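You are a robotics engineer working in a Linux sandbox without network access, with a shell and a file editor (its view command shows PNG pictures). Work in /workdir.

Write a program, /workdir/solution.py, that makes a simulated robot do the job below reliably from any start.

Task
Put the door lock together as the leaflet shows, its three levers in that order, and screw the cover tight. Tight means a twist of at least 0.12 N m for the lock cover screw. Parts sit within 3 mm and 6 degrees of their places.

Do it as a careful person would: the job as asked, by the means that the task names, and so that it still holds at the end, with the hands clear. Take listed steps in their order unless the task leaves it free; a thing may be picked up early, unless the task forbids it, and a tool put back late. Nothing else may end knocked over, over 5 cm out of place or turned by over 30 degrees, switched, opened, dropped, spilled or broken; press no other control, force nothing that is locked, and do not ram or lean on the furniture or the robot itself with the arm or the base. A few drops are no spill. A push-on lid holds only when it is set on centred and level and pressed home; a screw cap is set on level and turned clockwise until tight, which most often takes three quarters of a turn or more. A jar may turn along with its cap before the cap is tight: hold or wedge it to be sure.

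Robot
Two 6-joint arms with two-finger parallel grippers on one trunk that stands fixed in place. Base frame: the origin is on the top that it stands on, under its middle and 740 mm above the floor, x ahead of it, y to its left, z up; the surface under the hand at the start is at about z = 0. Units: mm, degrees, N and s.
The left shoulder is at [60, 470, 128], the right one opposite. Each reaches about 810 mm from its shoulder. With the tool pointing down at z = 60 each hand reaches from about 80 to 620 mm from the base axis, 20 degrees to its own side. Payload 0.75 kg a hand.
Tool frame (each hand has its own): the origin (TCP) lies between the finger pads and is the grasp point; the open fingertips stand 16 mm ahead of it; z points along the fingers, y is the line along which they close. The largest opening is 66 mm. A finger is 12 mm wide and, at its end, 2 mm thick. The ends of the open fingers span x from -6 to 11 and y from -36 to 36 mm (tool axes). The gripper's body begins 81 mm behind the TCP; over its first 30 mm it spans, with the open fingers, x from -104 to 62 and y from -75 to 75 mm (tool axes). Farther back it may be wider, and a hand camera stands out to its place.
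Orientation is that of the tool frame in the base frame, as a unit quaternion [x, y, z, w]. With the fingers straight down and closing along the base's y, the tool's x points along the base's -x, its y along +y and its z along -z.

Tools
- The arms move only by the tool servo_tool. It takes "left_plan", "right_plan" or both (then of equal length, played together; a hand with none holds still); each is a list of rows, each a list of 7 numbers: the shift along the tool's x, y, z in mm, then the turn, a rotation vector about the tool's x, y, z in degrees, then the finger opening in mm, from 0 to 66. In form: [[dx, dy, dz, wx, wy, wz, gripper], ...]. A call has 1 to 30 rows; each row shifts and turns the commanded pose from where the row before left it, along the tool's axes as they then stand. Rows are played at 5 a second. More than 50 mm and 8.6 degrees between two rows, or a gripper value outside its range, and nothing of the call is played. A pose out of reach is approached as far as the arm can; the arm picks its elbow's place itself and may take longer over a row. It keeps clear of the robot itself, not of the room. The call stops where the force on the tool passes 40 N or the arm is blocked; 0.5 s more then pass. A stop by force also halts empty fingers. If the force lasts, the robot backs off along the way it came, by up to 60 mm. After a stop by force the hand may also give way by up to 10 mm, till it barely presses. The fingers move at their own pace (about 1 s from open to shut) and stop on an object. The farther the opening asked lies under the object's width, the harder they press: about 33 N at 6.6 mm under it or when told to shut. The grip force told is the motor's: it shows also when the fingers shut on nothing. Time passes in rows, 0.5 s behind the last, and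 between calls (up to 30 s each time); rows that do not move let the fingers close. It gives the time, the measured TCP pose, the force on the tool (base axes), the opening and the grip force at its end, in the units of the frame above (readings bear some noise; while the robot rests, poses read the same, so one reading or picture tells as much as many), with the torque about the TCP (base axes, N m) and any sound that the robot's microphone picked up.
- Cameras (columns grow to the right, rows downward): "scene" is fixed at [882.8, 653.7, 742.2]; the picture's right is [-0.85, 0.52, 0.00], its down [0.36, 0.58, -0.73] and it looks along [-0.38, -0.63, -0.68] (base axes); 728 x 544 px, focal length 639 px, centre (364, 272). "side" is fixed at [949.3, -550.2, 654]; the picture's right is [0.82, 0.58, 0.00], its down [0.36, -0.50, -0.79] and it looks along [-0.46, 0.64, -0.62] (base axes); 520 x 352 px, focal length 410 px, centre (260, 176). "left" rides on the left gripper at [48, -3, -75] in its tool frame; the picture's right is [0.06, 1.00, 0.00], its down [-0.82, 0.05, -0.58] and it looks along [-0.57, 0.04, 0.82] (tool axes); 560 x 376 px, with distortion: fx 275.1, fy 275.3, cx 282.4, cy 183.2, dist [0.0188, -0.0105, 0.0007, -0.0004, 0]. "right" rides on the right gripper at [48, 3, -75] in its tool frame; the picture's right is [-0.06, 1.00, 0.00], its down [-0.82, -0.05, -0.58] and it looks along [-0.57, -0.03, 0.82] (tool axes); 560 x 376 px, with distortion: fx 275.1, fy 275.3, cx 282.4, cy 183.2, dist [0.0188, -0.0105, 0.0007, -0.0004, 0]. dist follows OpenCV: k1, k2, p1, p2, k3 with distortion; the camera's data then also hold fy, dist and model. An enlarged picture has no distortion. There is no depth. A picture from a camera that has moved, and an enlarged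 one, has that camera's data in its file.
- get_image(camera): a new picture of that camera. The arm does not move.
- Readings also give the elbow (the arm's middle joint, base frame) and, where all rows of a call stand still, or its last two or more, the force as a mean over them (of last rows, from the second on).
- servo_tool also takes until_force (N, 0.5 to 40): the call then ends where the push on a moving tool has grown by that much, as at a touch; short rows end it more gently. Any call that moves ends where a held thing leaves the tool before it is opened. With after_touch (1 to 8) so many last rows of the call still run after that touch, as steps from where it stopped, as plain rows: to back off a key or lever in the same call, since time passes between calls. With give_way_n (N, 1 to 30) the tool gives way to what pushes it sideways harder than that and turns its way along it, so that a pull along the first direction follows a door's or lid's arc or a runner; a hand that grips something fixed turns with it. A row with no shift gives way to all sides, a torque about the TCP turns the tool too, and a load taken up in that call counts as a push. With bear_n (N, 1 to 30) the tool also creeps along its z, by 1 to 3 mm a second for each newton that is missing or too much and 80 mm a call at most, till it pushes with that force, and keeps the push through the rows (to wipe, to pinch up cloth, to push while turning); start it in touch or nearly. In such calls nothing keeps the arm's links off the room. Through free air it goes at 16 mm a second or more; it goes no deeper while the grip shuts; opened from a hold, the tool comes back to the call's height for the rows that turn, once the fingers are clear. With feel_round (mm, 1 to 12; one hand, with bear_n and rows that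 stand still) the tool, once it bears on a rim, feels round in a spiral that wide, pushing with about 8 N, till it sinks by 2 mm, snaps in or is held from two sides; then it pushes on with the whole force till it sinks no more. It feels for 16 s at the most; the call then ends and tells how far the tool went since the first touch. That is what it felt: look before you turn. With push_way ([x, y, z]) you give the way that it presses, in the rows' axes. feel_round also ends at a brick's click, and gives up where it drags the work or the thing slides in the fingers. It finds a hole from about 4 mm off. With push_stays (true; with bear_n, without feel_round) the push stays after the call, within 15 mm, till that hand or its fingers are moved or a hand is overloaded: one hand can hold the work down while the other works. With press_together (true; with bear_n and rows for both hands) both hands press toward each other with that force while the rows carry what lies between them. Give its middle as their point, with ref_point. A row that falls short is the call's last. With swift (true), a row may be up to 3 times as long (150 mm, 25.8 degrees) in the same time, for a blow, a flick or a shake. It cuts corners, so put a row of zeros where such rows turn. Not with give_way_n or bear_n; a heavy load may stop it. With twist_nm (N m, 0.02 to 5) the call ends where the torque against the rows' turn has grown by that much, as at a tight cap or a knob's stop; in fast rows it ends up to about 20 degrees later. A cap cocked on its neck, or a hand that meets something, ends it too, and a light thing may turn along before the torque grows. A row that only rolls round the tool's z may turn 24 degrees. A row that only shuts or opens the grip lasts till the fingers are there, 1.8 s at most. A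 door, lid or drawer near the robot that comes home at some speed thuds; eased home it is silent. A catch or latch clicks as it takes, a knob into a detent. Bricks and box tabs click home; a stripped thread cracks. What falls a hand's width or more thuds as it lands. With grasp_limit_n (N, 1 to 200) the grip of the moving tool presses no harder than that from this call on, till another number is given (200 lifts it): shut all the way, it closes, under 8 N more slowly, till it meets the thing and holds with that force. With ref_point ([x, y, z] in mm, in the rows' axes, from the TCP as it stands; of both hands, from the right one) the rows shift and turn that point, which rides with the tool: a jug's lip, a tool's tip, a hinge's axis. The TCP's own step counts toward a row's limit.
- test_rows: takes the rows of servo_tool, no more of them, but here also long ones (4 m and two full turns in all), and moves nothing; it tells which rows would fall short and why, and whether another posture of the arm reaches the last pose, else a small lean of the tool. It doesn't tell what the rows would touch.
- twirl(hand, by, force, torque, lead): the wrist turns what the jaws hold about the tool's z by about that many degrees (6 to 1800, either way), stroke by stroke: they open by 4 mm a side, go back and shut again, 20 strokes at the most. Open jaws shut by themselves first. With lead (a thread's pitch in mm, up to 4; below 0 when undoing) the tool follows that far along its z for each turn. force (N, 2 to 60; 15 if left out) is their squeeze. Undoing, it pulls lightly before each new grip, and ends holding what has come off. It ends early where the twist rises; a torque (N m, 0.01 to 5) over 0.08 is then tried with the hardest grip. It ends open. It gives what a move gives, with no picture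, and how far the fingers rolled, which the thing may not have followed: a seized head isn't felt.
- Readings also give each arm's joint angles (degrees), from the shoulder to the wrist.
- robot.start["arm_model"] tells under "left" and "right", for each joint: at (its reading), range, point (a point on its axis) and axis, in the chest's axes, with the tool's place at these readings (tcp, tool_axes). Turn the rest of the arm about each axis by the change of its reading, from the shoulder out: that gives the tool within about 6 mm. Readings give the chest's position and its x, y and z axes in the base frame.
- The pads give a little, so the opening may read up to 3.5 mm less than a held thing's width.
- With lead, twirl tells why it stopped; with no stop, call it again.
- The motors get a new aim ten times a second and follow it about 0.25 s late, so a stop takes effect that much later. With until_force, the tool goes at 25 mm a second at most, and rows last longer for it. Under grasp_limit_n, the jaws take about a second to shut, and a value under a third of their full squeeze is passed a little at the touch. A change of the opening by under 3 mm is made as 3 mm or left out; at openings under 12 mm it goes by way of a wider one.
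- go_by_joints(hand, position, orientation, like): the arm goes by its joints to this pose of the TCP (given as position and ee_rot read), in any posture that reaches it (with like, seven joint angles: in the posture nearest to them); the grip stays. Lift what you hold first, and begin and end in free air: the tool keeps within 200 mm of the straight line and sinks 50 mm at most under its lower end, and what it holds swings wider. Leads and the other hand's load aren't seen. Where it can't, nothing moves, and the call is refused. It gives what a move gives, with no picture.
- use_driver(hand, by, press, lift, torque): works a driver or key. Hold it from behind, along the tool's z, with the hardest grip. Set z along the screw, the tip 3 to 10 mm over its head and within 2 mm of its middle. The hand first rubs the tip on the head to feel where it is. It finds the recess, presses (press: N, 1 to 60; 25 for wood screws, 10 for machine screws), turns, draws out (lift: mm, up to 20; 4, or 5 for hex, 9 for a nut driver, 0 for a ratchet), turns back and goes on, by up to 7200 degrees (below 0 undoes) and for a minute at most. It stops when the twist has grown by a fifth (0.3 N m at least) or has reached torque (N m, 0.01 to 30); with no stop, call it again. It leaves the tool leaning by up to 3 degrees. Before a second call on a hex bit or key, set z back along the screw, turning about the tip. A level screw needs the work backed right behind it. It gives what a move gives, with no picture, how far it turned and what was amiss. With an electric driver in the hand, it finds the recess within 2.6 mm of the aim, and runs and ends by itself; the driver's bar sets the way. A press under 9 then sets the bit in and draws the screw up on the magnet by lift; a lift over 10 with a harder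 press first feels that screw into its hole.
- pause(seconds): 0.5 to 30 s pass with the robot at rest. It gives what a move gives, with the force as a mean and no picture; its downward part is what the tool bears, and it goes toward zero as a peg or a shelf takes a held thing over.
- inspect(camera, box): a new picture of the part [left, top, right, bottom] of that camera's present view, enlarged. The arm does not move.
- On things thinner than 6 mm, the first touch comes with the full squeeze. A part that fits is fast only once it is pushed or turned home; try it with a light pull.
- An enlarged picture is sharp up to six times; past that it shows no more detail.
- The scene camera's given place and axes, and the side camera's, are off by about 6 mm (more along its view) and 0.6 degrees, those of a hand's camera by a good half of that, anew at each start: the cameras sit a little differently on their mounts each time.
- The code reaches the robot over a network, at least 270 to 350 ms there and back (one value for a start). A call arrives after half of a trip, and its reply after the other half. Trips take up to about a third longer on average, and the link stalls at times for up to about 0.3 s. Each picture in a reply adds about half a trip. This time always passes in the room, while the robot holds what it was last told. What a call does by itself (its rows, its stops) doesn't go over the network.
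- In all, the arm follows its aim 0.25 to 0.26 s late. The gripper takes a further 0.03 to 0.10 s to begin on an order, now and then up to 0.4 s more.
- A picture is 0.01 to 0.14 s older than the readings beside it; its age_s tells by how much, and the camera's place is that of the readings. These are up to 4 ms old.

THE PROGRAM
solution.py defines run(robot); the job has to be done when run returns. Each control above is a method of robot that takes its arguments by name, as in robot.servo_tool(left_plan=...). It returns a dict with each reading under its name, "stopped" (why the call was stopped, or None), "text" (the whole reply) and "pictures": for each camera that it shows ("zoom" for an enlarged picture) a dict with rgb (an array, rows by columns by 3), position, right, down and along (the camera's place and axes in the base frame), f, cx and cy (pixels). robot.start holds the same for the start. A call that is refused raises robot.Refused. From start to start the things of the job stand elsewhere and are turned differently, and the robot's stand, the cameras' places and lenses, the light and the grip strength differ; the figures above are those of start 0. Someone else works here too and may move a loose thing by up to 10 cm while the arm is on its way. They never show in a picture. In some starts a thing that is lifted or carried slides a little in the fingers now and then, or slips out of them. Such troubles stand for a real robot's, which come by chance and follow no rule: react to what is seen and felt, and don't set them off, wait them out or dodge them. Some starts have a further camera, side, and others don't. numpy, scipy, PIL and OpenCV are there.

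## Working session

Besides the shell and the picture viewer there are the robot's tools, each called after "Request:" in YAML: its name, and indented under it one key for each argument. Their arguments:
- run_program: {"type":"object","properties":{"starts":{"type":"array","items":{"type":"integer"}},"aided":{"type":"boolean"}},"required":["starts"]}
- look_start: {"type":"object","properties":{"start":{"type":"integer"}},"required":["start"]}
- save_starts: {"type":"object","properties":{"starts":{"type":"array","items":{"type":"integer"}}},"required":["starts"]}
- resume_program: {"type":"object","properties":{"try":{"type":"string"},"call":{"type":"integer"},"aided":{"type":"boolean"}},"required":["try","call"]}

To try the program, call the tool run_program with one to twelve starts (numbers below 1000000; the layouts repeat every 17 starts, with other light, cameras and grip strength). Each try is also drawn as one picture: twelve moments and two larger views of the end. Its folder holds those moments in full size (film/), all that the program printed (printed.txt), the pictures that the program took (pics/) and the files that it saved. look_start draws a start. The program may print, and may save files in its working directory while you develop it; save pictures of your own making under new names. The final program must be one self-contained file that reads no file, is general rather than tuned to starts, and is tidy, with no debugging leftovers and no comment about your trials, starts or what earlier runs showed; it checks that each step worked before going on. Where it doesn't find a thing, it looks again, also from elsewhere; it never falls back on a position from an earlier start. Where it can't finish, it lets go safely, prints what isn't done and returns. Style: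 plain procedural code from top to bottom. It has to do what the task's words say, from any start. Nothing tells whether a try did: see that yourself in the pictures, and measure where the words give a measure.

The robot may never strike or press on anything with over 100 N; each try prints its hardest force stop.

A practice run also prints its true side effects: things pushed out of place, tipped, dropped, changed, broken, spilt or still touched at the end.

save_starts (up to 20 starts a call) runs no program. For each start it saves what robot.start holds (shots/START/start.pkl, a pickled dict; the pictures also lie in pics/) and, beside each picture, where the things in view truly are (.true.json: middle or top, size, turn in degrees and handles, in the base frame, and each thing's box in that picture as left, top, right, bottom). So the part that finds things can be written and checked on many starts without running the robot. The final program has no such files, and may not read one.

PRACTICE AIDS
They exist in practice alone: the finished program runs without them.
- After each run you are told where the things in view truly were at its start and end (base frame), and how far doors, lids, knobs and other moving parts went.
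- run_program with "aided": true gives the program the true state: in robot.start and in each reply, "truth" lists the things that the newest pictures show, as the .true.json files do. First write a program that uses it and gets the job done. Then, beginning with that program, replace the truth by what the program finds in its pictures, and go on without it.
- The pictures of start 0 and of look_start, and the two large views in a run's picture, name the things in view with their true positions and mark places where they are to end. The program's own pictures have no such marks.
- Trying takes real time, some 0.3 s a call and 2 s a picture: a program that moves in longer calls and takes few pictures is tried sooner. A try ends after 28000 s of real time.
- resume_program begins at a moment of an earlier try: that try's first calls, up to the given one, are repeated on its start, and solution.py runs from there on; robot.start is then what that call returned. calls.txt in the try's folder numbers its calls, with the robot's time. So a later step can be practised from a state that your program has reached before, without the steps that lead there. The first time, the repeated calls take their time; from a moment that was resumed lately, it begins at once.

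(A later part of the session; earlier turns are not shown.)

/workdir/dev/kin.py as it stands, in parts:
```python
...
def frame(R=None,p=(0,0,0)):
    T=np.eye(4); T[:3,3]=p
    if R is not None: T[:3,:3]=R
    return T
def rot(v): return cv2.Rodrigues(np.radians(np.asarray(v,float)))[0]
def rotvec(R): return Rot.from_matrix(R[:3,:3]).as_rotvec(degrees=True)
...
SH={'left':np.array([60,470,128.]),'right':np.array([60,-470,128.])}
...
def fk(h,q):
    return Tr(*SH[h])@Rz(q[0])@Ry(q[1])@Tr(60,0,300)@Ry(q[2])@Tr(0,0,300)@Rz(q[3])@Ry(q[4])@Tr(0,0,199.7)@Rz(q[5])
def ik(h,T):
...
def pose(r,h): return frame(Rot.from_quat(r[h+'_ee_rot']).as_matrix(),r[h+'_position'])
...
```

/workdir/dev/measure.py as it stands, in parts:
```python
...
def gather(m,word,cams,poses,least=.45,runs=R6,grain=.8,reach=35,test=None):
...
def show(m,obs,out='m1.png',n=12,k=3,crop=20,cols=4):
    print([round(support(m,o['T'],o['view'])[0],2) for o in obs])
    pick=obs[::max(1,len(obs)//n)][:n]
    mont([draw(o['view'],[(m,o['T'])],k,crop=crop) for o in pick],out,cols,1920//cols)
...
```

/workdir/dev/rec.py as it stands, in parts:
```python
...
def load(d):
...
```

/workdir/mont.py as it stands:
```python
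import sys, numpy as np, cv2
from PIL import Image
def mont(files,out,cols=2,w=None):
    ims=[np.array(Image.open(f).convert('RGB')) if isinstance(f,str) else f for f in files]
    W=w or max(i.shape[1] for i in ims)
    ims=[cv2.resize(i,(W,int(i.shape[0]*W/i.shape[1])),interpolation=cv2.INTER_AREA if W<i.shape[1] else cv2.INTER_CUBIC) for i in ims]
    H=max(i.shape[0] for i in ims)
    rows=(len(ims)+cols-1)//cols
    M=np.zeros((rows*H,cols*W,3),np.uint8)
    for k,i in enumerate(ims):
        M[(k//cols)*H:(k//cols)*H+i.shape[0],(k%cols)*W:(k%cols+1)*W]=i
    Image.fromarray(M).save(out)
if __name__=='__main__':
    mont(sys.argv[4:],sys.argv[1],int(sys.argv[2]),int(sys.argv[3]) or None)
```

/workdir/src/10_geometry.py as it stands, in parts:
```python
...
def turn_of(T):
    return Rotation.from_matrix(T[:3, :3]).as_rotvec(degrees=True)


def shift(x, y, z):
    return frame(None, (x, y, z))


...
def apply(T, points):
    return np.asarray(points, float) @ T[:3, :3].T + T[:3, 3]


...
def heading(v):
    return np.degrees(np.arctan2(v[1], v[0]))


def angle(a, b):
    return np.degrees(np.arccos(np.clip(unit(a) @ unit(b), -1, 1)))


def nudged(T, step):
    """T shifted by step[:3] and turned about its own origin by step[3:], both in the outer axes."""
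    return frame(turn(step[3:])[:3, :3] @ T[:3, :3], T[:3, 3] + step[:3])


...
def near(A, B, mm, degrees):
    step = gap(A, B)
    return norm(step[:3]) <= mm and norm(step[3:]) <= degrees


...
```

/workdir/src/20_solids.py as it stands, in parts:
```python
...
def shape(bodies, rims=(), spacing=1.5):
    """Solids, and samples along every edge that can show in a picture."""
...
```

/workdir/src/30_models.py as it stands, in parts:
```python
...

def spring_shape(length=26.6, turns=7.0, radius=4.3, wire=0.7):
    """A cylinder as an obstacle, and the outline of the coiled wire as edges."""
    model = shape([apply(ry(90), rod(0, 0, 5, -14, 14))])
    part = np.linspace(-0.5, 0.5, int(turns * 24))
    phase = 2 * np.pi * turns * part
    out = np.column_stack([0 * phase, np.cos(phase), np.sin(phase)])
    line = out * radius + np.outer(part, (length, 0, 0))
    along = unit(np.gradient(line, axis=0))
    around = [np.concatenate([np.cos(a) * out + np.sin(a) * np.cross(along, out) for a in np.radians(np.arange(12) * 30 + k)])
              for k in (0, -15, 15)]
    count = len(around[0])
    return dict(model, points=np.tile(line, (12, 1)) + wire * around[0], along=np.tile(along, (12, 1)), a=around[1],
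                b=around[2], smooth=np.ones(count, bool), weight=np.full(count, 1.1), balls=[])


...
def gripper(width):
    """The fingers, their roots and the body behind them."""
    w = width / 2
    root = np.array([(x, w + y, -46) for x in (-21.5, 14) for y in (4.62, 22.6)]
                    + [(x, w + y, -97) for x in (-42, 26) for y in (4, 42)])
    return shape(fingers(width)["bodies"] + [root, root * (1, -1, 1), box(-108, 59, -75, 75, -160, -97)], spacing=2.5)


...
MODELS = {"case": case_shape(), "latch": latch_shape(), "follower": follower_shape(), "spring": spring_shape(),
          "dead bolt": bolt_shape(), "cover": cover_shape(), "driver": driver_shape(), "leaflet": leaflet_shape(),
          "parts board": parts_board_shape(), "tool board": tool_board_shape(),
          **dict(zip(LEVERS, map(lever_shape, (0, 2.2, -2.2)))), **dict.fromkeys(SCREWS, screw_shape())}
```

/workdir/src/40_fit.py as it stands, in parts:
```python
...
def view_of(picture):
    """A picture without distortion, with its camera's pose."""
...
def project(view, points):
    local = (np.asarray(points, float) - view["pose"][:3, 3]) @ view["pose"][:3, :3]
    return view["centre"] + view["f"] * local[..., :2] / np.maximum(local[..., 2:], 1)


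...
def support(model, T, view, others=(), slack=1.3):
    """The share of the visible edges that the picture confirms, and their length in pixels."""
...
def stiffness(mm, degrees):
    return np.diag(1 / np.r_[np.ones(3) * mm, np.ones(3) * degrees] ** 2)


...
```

View /workdir/m1.png

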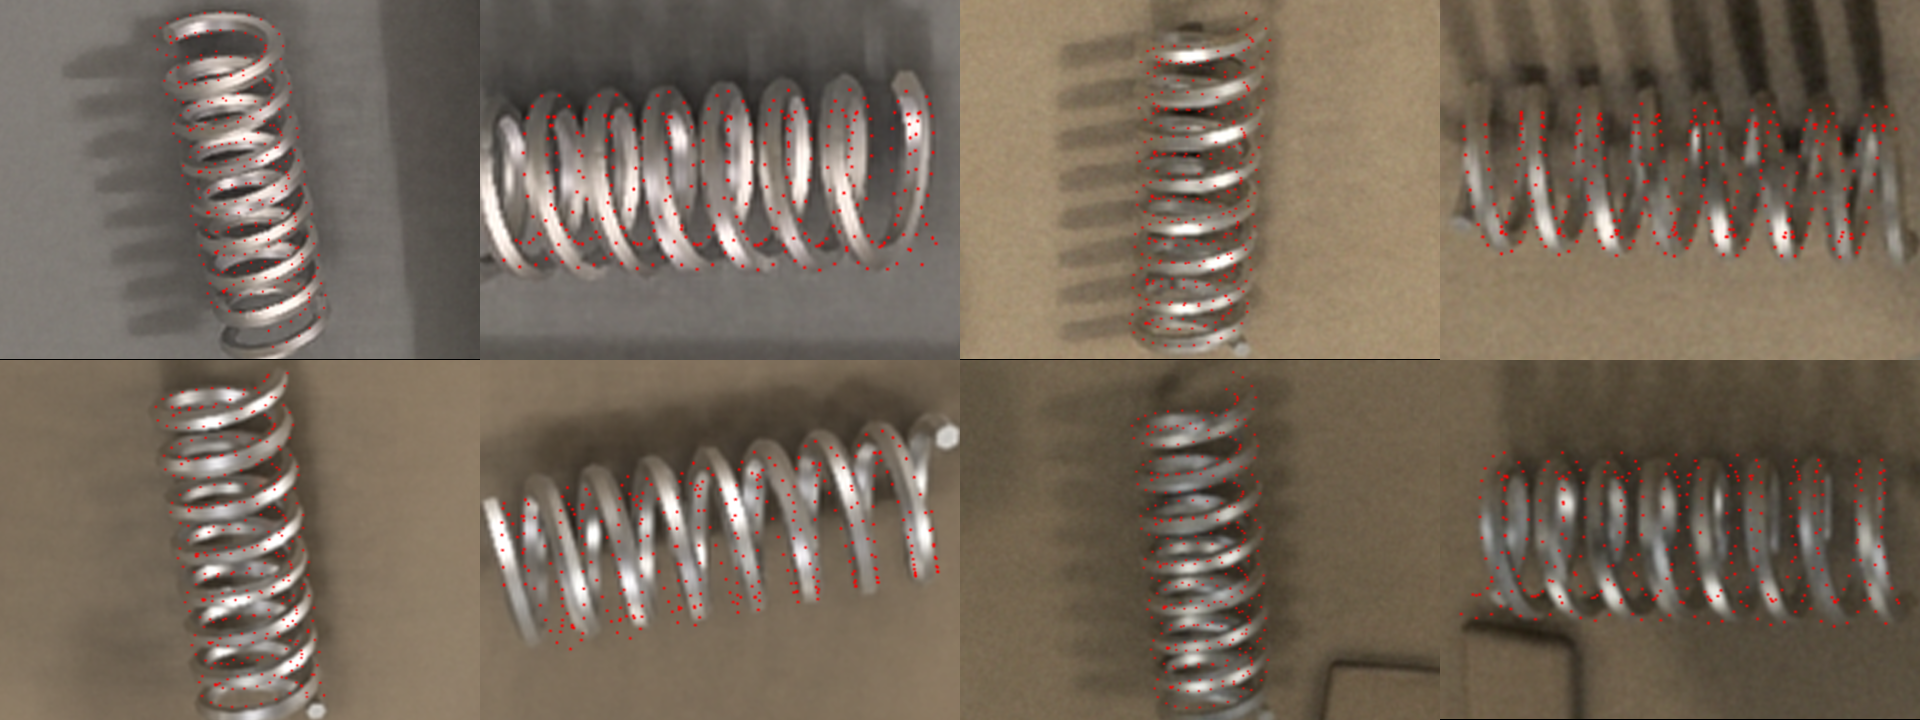

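```bash
cd /workdir && cat > dev/m_spring.py <<'E'
from measure import *
import itertools
m=spring_shape(28,8,4.3,.65)
obs=gather(m,'spring',('right',),lambda t:[shift(*t['centre'])@rz(t['yaw']+y)@rx(r)@shift(0,0,0) for y in(-6,-3,0,3,6) for r in range(0,360,30)],least=0,grain=.35,reach=25)
def score(m):
    s=[]
    for o in obs:
        o['T']=fit(m,o['T'],[o['view']],stiffness(10,10),.4)[0]; s.append(support(m,o['T'],o['view'])[0])
    return np.array(s)
show(m,obs,'m1.png',8)
for a in [(28,8,r,w) for r in (4.1,4.3,4.5) for w in (.5,.6,.7,.8)]+[(27,8,4.3,.65),(29,8,4.3,.65)]:
    s=score(spring_shape(*a)); print(a,s,s.mean().round(3))
E
time python dev/m_spring.py; python mont.py m1.png 1 1300 m1.png
```

```text
[0.58, 0.6, 0.5, 0.56, 0.58, 0.65, 0.55, 0.46]
(28, 8, 4.1, 0.5) [0.55 0.56 0.53 0.54 0.6  0.63 0.54 0.46] 0.55
(28, 8, 4.1, 0.6) [0.58 0.58 0.51 0.57 0.6  0.66 0.55 0.46] 0.564
(28, 8, 4.1, 0.7) [0.57 0.6  0.5  0.57 0.58 0.65 0.54 0.47] 0.56
(28, 8, 4.1, 0.8) [0.52 0.56 0.5  0.51 0.57 0.59 0.52 0.5 ] 0.534
(28, 8, 4.3, 0.5) [0.54 0.56 0.51 0.51 0.59 0.63 0.54 0.46] 0.542
(28, 8, 4.3, 0.6) [0.58 0.59 0.5  0.55 0.59 0.65 0.55 0.47] 0.561
(28, 8, 4.3, 0.7) [0.58 0.61 0.5  0.55 0.58 0.64 0.54 0.48] 0.56
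(28, 8, 4.3, 0.8) [0.53 0.58 0.5  0.51 0.57 0.58 0.52 0.5 ] 0.535
(28, 8, 4.5, 0.5) [0.54 0.56 0.5  0.51 0.58 0.63 0.54 0.46] 0.537
(28, 8, 4.5, 0.6) [0.58 0.58 0.49 0.54 0.58 0.66 0.55 0.46] 0.554
(28, 8, 4.5, 0.7) [0.57 0.6  0.49 0.54 0.58 0.63 0.54 0.48] 0.554
(28, 8, 4.5, 0.8) [0.52 0.58 0.49 0.5  0.56 0.57 0.52 0.5 ] 0.53
(27, 8, 4.3, 0.65) [0.58 0.6  0.49 0.55 0.59 0.64 0.55 0.47] 0.559
(29, 8, 4.3, 0.65) [0.58 0.58 0.4  0.57 0.58 0.51 0.56 0.46] 0.528
real	0m3.694s
user	0m4.095s
sys	0m0.223s
```

View /workdir/m1.png

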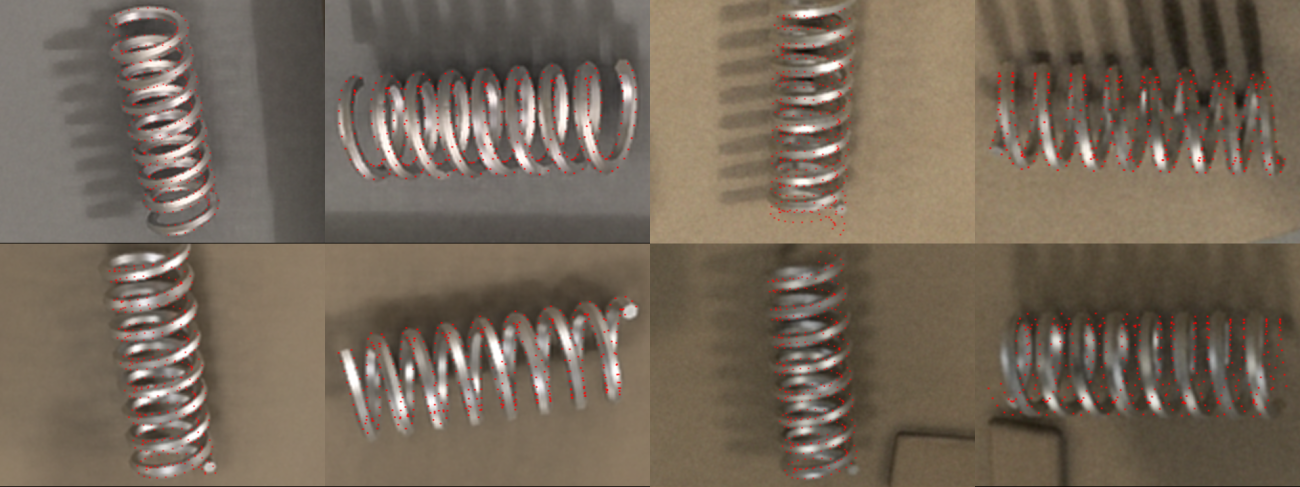

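```bash
cd /workdir && sed -i 's/def spring_shape(length=26.6, turns=7.0, radius=4.3, wire=0.7)/def spring_shape(length=27.5, turns=8, radius=4.25, wire=0.65)/' src/30_models.py && cat > /tmp/a.py <<'E'
import sys; sys.path.insert(0,'/workdir/dev')
from kin import *
import rec,pickle
np.set_printoptions(precision=2,suppress=True,linewidth=170)
def tau(h,q,r):
    T=fk(h,q); w=np.r_[r[h+'_contact_force'],r[h+'_wrist_torque']]; o=[]
    for j in range(6):
        U=fk(h,q+np.eye(6)[j]*.01); o.append(np.r_[(U[:3,3]-T[:3,3])/1000,np.radians(rotvec(U[:3,:3]@T[:3,:3].T))]@w/np.radians(.01))
    return np.array(o)
import glob
for d in ['runs/006_start1','runs/006_start4','runs/006_start6','runs/006_start13']:
  L=rec.load(d)
  for h in SH:
    cmd=pose(L[0][2],h); R=[]
    for n,k,r,t in L:
        if n=='servo_tool' and h+'_plan' in k:
            for x in k[h+'_plan']: cmd=cmd@frame(rot(x[3:6]),x[:3])
            c=ik(h,cmd); q=ik(h,pose(r,h))
            if c is not None and q is not None and not r['stopped']: R.append((c,q,tau(h,q,r)))
    c,q,s=(np.array(x) for x in zip(*R)); e=c-q
    o=[]
    for j in range(6):
        A=np.c_[s[:,j],np.ones(len(s))]
        x=np.linalg.lstsq(A,e[:,j],rcond=None)[0]; o.append('%s~%.2f|%.2f'%(x,(e[:,j]-A@x).std(),np.abs(s[:,j]).mean()))
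    print(d[-2:],h,len(R),*o)
print({k:v for k,v in L[1][2].items() if k not in('pictures','truth')})
print(np.c_[e,s][:14])
E
python /tmp/a.py
```

```text
t1 left 25 [-0.31 -0.36]~0.33|0.23 [-0.01 -0.04]~0.60|0.33 [-0.15 -0.72]~0.88|0.90 [-0.08  0.78]~0.63|0.10 [-0.09  0.24]~0.51|0.63 [-2.57 -0.62]~0.51|0.05
t1 right 30 [-0.27  0.14]~0.36|0.17 [ 0.41 -0.4 ]~0.56|0.38 [-0.19  0.04]~0.60|1.46 [-0.24 -0.51]~0.51|0.08 [ 0.   -0.25]~0.26|0.93 [-3.63  0.08]~0.45|0.05
t4 left 26 [-0.11 -0.27]~0.36|0.26 [ 0.73 -0.64]~0.46|0.41 [-0.23 -0.15]~0.55|1.30 [-1.13  0.76]~0.51|0.10 [-0.02  0.05]~0.39|0.87 [-3.27 -0.65]~0.48|0.04
t4 right 30 [-0.29  0.29]~0.38|0.18 [ 0.34 -0.48]~0.49|0.40 [-0.12 -0.11]~0.55|1.42 [-0.77 -0.64]~0.46|0.10 [-0.09 -0.06]~0.33|0.94 [-5.59  0.38]~0.40|0.03
t6 left 25 [ 0.07 -0.32]~0.35|0.22 [ 0.69 -0.61]~0.47|0.33 [-0.29  0.11]~0.44|1.36 [-1.55  0.71]~0.54|0.10 [ 0.05 -0.07]~0.33|0.94 [-2.59 -0.65]~0.59|0.05
t6 right 30 [-0.15 -0.17]~0.30|0.26 [ 0.69 -0.9 ]~0.71|0.35 [-0.37 -0.79]~0.38|1.34 [0.09 1.07]~0.33|0.10 [0.07 0.23]~0.33|0.96 [-5.44 -0.43]~0.37|0.03
13 left 25 [ 0.11 -0.29]~0.34|0.16 [ 0.27 -0.37]~0.61|0.40 [-0.25 -0.07]~0.74|1.25 [-1.33  0.65]~0.45|0.09 [-0.03 -0.06]~0.45|0.86 [-4.04 -0.44]~0.41|0.05
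13 right 30 [-0.31 -0.32]~0.31|0.21 [ 0.24 -0.8 ]~0.70|0.29 [-0.28 -0.57]~0.28|1.23 [0.6  1.02]~0.38|0.09 [ 0.03 -0.  ]~0.23|0.91 [-9.48 -0.6 ]~0.37|0.05
{'stopped': None, 'text': "time_s: 3.9\nleft_position: [326.0, 557.7, 215.6]\nleft_ee_rot: [0.0, 1.0, -0.013, -0.002]\nleft_contact_force: [-1.9, -2.0, -0.8]\nleft_wrist_torque: [-0.01, 0.05, 0.06]\nleft_gripper_width: 66.1\nleft_grasp_force: 0.0\nleft_joint angles: [-19.2, -14.4, 0.0, 107.9, 1.3, 87.2, -19.3]\nleft_elbow: [44.1, 463.9, 433.0]\nright_position: [304.2, -737.6, 211.4]\nright_ee_rot: [0.003, 1.0, 0.012, -0.011]\nright_contact_force: [-0.8, 0.8, -0.6]\nright_wrist_torque: [-0.07, -0.02, -0.01]\nright_gripper_width: 66.1\nright_grasp_force: 0.0\nright_joint angles: [-47.6, 1.8, 0.0, 91.1, -0.1, 89.0, -47.3]\nright_elbow: [107.0, -520.8, 426.2]\nleft joints allow a turn about the tool's z of: [150.0, -190.0]\nchest position: [0.0, -0.0, 128.0]\nchest axes: [[1.0, 0.0, 0.0], [0.0, 1.0, 0.0], [0.0, 0.0, 1.0]]", 'time_s': 3.9, 'left_position': [326.0, 557.7, 215.6], 'left_ee_rot': [0.0, 1.0, -0.013, -0.002], 'left_contact_force': [-1.9, -2.0, -0.8], 'left_wrist_torque': [-0.01, 0.05, 0.06], 'left_gripper_width': 66.1, 'left_grasp_force': 0.0, 'left_joint angles': [-19.2, -14.4, 0.0, 107.9, 1.3, 87.2, -19.3], 'left_elbow': [44.1, 463.9, 433.0], 'right_position': [304.2, -737.6, 211.4], 'right_ee_rot': [0.003, 1.0, 0.012, -0.011], 'right_contact_force': [-0.8, 0.8, -0.6], 'right_wrist_torque': [-0.07, -0.02, -0.01], 'right_gripper_width': 66.1, 'right_grasp_force': 0.0, 'right_joint angles': [-47.6, 1.8, 0.0, 91.1, -0.1, 89.0, -47.3], 'right_elbow': [107.0, -520.8, 426.2], "left joints allow a turn about the tool's z of": [150.0, -190.0], 'chest position': [0.0, -0.0, 128.0], 'chest axes': [[1.0, 0.0, 0.0], [0.0,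 1.0, 0.0], [0.0, 0.0, 1.0]]}
[[-0.   -0.43  0.16  0.47 -0.05  0.32 -0.05 -0.2  -1.43 -0.05 -0.71 -0.05]
 [-0.48 -0.54 -1.17  1.25 -0.24  0.04  0.16  0.42  1.67  0.02  1.41 -0.04]
 [-0.68 -0.51 -1.26  1.31  0.48 -0.63 -0.11 -0.46 -0.23  0.01  0.05  0.04]
 [ 0.06 -0.65 -0.97  0.95 -0.04  0.32 -0.35  0.52  1.82 -0.12  1.5  -0.09]
 [-0.63 -2.14 -0.37  1.35 -0.35 -1.06  0.97  0.21 -0.69  0.29 -0.69  0.05]
 [-0.57 -2.06 -0.56  1.42  0.16 -0.96  0.06 -0.   -1.58  0.05 -1.26  0.06]
 [-0.57 -0.78 -0.68  1.36 -0.23 -0.3   0.36  0.45  1.62  0.12  1.32 -0.02]
 [ 0.08 -0.76 -0.75  1.05 -0.01  0.29  0.47  0.14  0.58  0.13  0.45 -0.02]
 [-0.34 -2.08 -0.34  1.22 -0.19 -0.77 -0.18 -0.06 -1.54 -0.07 -1.17  0.01]
 [-0.11 -0.58 -1.18  1.35  0.13  0.04  0.01  0.73  1.8  -0.03  1.43 -0.06]
 [-0.79 -0.52 -0.29  1.14 -0.12 -1.67  0.09  0.09 -1.15  0.13 -0.76  0.06]
 [-0.78 -0.62 -0.15  1.89 -0.19 -2.34  0.05 -0.2  -0.98  0.13 -0.43  0.09]
 [ 0.19 -0.6  -0.33  0.94 -0.3   0.   -0.12  0.37  1.65 -0.04  1.33 -0.03]
 [-0.4  -1.84  0.07  1.29 -0.3  -1.29 -0.01 -0.05 -1.8   0.08 -1.26  0.08]]
```

```bash
cd /workdir
cat > src/50_belief.py <<'E'
# ---------------------------------------------------------------- the arms' geometry

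HANDS = ("left", "right")
TIP = shift(3.5, 0, 16)
LIMITS = np.array([[-170, -100, 5, -170, -100, -172], [170, 66, 174, 170, 122, 172]])
UPPER, FORE, WRIST = (60, 0, 300), 300, 199.7

now = {}          # the robot, its last reading and the covariance of all that is believed
state = {}        # believed poses of things and cameras, and the arms' joint errors
slots = {}        # where each entry of state sits in the covariance
carrier = {}      # the hand or thing that a thing rides on; its pose is then in that frame
shoulder, joints, slack, opening = {}, {}, {}, {}


def links(hand, q):
    """Frames of the elbow, the wrist and the point between the fingertips."""
    elbow = shoulder[hand] @ rz(q[0]) @ ry(q[1]) @ shift(*UPPER) @ ry(q[2])
    wrist = elbow @ shift(0, 0, FORE) @ rz(q[3]) @ ry(q[4])
    return elbow, wrist, wrist @ shift(0, 0, WRIST) @ rz(q[5]) @ TIP


def solve(hand, T):
    """The joint angles, elbow up, that put the fingertips at T; None beyond reach."""
    T = inv(shoulder[hand]) @ T @ inv(TIP)
    wrist = T[:3, 3] - WRIST * T[:3, 2]
    upper, span = norm(UPPER), norm(wrist)
    if not 60 < span < upper + FORE:
        return None
    crook = np.degrees(np.arctan2(UPPER[0], UPPER[2]))
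    pitch = np.degrees(np.arctan2(norm(wrist[:2]), wrist[2]) - np.arccos((upper ** 2 + span ** 2 - FORE ** 2) / (2 * upper * span)))
    bend = 180 - np.degrees(np.arccos((upper ** 2 + FORE ** 2 - span ** 2) / (2 * upper * FORE)))
    M = (rz(heading(wrist)) @ ry(pitch + bend))[:3, :3].T @ T[:3, :3]
    return np.array([heading(wrist), pitch - crook, bend + crook, heading(M[:2, 2]), angle(M[:, 2], UP),
                     heading((-M[2, 0], M[2, 1]))])


def sag(q):
    """How far each joint's command lies from where gravity lets it rest."""
    upper, fore = np.sin(np.radians(q[1] + 11)), np.sin(np.radians(q[1] + q[2]))
    tool = np.sin(np.radians(q[1] + q[2] + q[4] * np.cos(np.radians(q[3]))))
    return np.array([0, -1.45 * upper - 0.45 * fore - 0.4 * tool, -0.55 * fore - 0.4 * tool, 0, -0.4 * tool, 0])


def joint_errors(hand, q, s=state):
    steady, flex, passing = s[hand].reshape(3, 6)
    return steady + flex * sag(q) + passing


def tip(hand, s=state):
    return links(hand, joints[hand] + joint_errors(hand, joints[hand], s))[2]


def readings_for(hand, T):
    """What the joints have to read for the fingertips to be truly at T."""
    q = solve(hand, T)
    return None if q is None else q - joint_errors(hand, q - joint_errors(hand, q))

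# ---------------------------------------------------------------- one Kalman filter over arms, cameras and things


def place(name, s=state):
    """The pose of a hand, camera or thing in the base frame."""
    if name is None:
        return np.eye(4)
    return tip(name, s) if name in HANDS else place(carrier.get(name), s) @ s[name]


def chain(name):
    return [] if name is None else [name] + chain(carrier.get(name))


def believe(name, value, spread, on=None):
    """Start afresh on one entry; spread is a list of standard deviations or a covariance."""
    spread = np.asarray(spread, float)
    if name not in slots:
        slots[name] = len(now["cov"]) + np.arange(len(spread))
        now["cov"] = np.pad(now["cov"], (0, len(spread)))
    now["cov"][slots[name]] = now["cov"][:, slots[name]] = 0
    state[name], carrier[name] = value, on
    loosen(name, spread)


def loosen(name, spread):
    spread = np.asarray(spread, float)
    now["cov"][np.ix_(slots[name], slots[name])] += spread if spread.ndim == 2 else np.diag(spread ** 2)


def forget(name):
    state.pop(name, None)
    carrier.pop(name, None)


def stepped(value, step):
    return nudged(value, step) if value.ndim == 2 else value + step


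def slopes(function, names, s=state):
    """How the pose function(s) moves with every believed number."""
    H, base = np.zeros((6, len(now["cov"]))), function(s)
    for name in set(names):
        for column, step in zip(slots[name], 0.01 * np.eye(len(slots[name]))):
            H[:, column] = gap(base, function({**s, name: stepped(s[name], step)})) * 100
    return H


def spread_of(name, within=None):
    """The covariance of a pose relative to another frame, in the base axes."""
    outer = place(within)
    H = slopes(lambda s: outer @ inv(place(within, s)) @ place(name, s), chain(name) + chain(within))
    return H @ now["cov"] @ H.T


def hand_over(name, to):
    """Let a thing ride on another frame from now on."""
    def relative(s):
        return inv(place(to, s)) @ place(name, s)
    H = slopes(relative, chain(name) + chain(to))
    rows = H @ now["cov"]
    now["cov"][slots[name]], now["cov"][:, slots[name]] = rows, rows.T
    now["cov"][np.ix_(slots[name], slots[name])] = rows @ H.T
    state[name], carrier[name] = relative(state), to


def learn(function, names, measured, info):
    """Take in that the pose function(state) was measured, with this information matrix."""
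    cov, start = now["cov"], dict(state)
    change = np.zeros(len(cov))
    for _ in range(3):
        H = slopes(function, names)
        gain = cov @ H.T @ np.linalg.solve(np.eye(6) + info @ H @ cov @ H.T, info)
        last, change = change, gain @ (gap(function(state), measured) + H @ change)
        state.update({name: stepped(value, change[slots[name]]) for name, value in start.items()})
        if np.abs(change - last).max() < 1:
            break
    cov = cov - gain @ H @ cov
    now["cov"] = (cov + cov.T) / 2
E
cat > src/60_arm.py <<'E'
# ---------------------------------------------------------------- moving the arms

FRICTION = np.array([0.2, 0.62, 0.3, 0.2, 0.16, 0.25])
PASSING = np.array([0.1, 0.12, 0.12, 0.2, 0.2, 0.2])
MOUNTS = {"left": (47.9, -2.78, -75.1, -28.03, -26.46, 83.61), "right": (47.95, 2.76, -75.2, -26.84, -28.51, 90.22)}


class Trouble(Exception):
    """A step did not go as it should."""


def read_tip(reading, hand):
    return frame(Rotation.from_quat(reading[hand + "_ee_rot"]).as_matrix(), reading[hand + "_position"]) @ TIP


def take_reading(reading):
    now["reading"] = reading
    for hand in HANDS:
        q = solve(hand, read_tip(reading, hand))
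        if q is None:
            q = np.delete(reading[hand + "_joint angles"], 2) * ((-1, 1, 1, -1, 1, -1) if hand == "left" else 1)
        kept = np.exp(-max(norm(q - joints.get(hand, q)) - 0.2, 0) / 60)
        passing = slots[hand][12:]
        now["cov"][passing] *= kept
        now["cov"][:, passing] *= kept
        now["cov"][passing, passing] += (1 - kept ** 2) * PASSING ** 2
        state[hand] = state[hand] * np.repeat([1, 1, kept], 6)
        joints[hand] = q
    return reading


def wake(robot):
    for table in (now, state, slots, carrier, joints):
        table.clear()
    now.update(robot=robot, cov=np.zeros((0, 0)))
    chest = frame(Rotation.from_matrix(np.transpose(robot.start["chest axes"])).as_matrix(), robot.start["chest position"])
    for hand, side in zip(HANDS, (1, -1)):
        shoulder[hand] = shift(*chest[:3, 3].round()) @ rz(round(heading(chest[:3, 0]))) @ shift(60, 470 * side, 0)
        slack[hand], opening[hand] = np.zeros(6), 66
        believe(hand, np.zeros(18), np.r_[1, 1, 1, 3, 3, 3, np.full(6, 0.6), PASSING])
    take_reading(robot.start)
    for camera, picture in robot.start["pictures"].items():
        pose = view_of(picture)["pose"]
        if camera in HANDS:
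            mount = inv(TIP) @ nudged(np.eye(4), np.array(MOUNTS[camera]))
            believe(camera + " camera", mount, (4, 3, 4, 0.35, 0.35, 0.35), on=camera)
        else:
            believe(camera + " camera", pose, (7, 7, 7, 0.6, 0.6, 0.6))


def row(A, B, width):
    step = inv(A @ inv(TIP)) @ B @ inv(TIP)
    return [*map(float, step[:3, 3]), *map(float, turn_of(step)), float(width)]


def between(A, B, mm, degrees):
    """Poses in even steps from A, which is left out, to B."""
    step = gap(A, B)
    n = int(max(1, np.ceil(norm(step[:3]) / mm), np.ceil(norm(step[3:]) / degrees)))
    return [nudged(A, step * k / n) for k in range(1, n + 1)]


def play(hand, path, width=None, rest=1, pressing=False, **options):
    """Lead the joint readings along the path, making up for sag and for the friction of joints that turn round."""
    opening[hand] = opening[hand] if width is None else width
    anchor, lead = joints[hand], slack[hand]
    command = anchor + sag(anchor) + lead
    poses = [links(hand, command)[2]]
    for q in path:
        going = np.abs(q - anchor) > 0.03
        lead = np.where(going, np.sign(q - anchor) * FRICTION, lead)
        anchor = np.where(going, q, anchor)
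        command = q + sag(q) + lead
        poses += between(poses[-1], links(hand, command)[2], 44, 8.3)
    rows = [row(A, B, opening[hand]) for A, B in zip(poses, poses[1:] + poses[-1:] * rest)]
    for first in range(0, len(rows), 30):
        reading = take_reading(now["robot"].servo_tool(**{hand + "_plan": rows[first:first + 30]}, **options))
        if reading["stopped"]:
            break
    lead = command - joints[hand] - sag(joints[hand])
    slack[hand] = np.zeros(6) if reading["stopped"] else lead if pressing else lead.clip(-FRICTION, FRICTION)
    return reading


def glide(hand, T, mm=25, **options):
    """Go straight to T, this many mm a row."""
    path = [readings_for(hand, pose) for pose in between(tip(hand), T, mm, max(mm / 4, 3))]
    if any(q is None for q in path):
        raise Trouble("the %s hand cannot reach that far" % hand)
    return play(hand, path, **options)


def joint_path(hand, start, end):
    for n in itertools.count(max(1, int(np.abs(end - start).max() / 8))):
        path = np.linspace(start, end, n + 1)
        poses = [links(hand, q)[2] for q in path]
        if all(near(A, B, 34, 7.6) for A, B in zip(poses, poses[1:])):
            return list(path[1:])


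def settle(hand, T, mm=0.4, degrees=0.6, tries=5):
    for _ in range(tries):
        if near(tip(hand), T, mm, degrees):
            return True
        glide(hand, T, 10)
    return near(tip(hand), T, mm, degrees)


def set_fingers(hand, width, rest=2, **options):
    reading = play(hand, [], width, rest, **options)
    return reading[hand + "_gripper_width"]
E
cat > src/70_look.py <<'E'
# ---------------------------------------------------------------- looking

NOISE = np.diag(np.array([0.08, 0.08, 0.08, 0.1, 0.1, 0.1]) ** 2)


def width_of(hand):
    return round(max(now["reading"][hand + "_gripper_width"], 0) * 2) / 2


def lens(camera):
    """The camera's whole view, as believed, without a picture."""
    picture = now["robot"].start["pictures"][camera]
    return dict(pose=place(camera + " camera"), f=picture["f"], centre=np.array([picture["cx"], picture["cy"]]),
                size=np.array(picture["rgb"].shape[1::-1]))


def zoom(camera, points, margin=0.0):
    """An enlarged picture that holds these points and margin mm around them."""
    whole, points = lens(camera), np.reshape(points, (-1, 3))
    pixels = project(whole, points).clip(0, whole["size"])
    border = margin * whole["f"] / norm(points.mean(0) - whole["pose"][:3, 3])
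    half = np.clip(((np.ptp(pixels, axis=0) + 2 * border) / whole["size"]).max(), 1 / 6, 1) * whole["size"] / 2
    middle = np.clip((pixels.min(0) + pixels.max(0)) / 2, half, whole["size"] - half)
    corners = [int(v) for v in np.r_[middle - half, middle + half].round()]
    view = view_of(now["robot"].inspect(camera=camera, box=corners)["pictures"]["zoom"])
    view["camera"] = camera
    return refresh(view)


def refresh(view):
    """Bring the view's pose, and the hands that may cover it, up to what is now believed."""
    view["pose"] = place(view["camera"] + " camera")
    view["blinds"] = [(gripper(width_of(hand)), inv(view["pose"]) @ tip(hand)) for hand in HANDS if hand != view["camera"]]
    if view["camera"] in HANDS:
        view["blinds"] = [(gripper_in_view(width_of(view["camera"])), inv(state[view["camera"] + " camera"]))]
    return view


@functools.cache
def gripper_in_view(width):
    return dict(gripper(width), **{key: gripper(width)[key][:4] for key in ("bodies", "solids", "balls")})


def corners_of(name, T=None):
    return apply(place(name) if T is None else T, MODELS[name]["corners"])


def radius_of(name):
    return norm(MODELS[name]["corners"], axis=1).max()


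def things():
    return [name for name in MODELS if name in state]


def neighbours(name, T=None):
    """The other things close enough to hide some of this one."""
    T = place(name) if T is None else T
    poses = {other: place(other) for other in things() if other not in (name, "leaflet")}
    return [(MODELS[other], pose) for other, pose in poses.items()
            if norm(pose[:2, 3] - T[:2, 3]) < radius_of(name) + radius_of(other) + 30]


def accept(name, view, T, info):
    """Enter a fit of a thing in a view, made with the believed pose as its prior."""
    camera, eye = view["camera"] + " camera", view["pose"]
    prior = inv(spread_of(name, camera) + 1e-6 * np.eye(6))
    step = gap(place(name), T)
    measured = nudged(place(name), np.linalg.solve(info + 1e-3 * prior, (info + prior) @ step))
    learn(lambda s: eye @ inv(place(camera, s)) @ place(name, s), chain(name) + chain(camera), measured,
          info @ inv(np.eye(6) + NOISE @ info))
    refresh(view)
E
```

```text
(no output)
```

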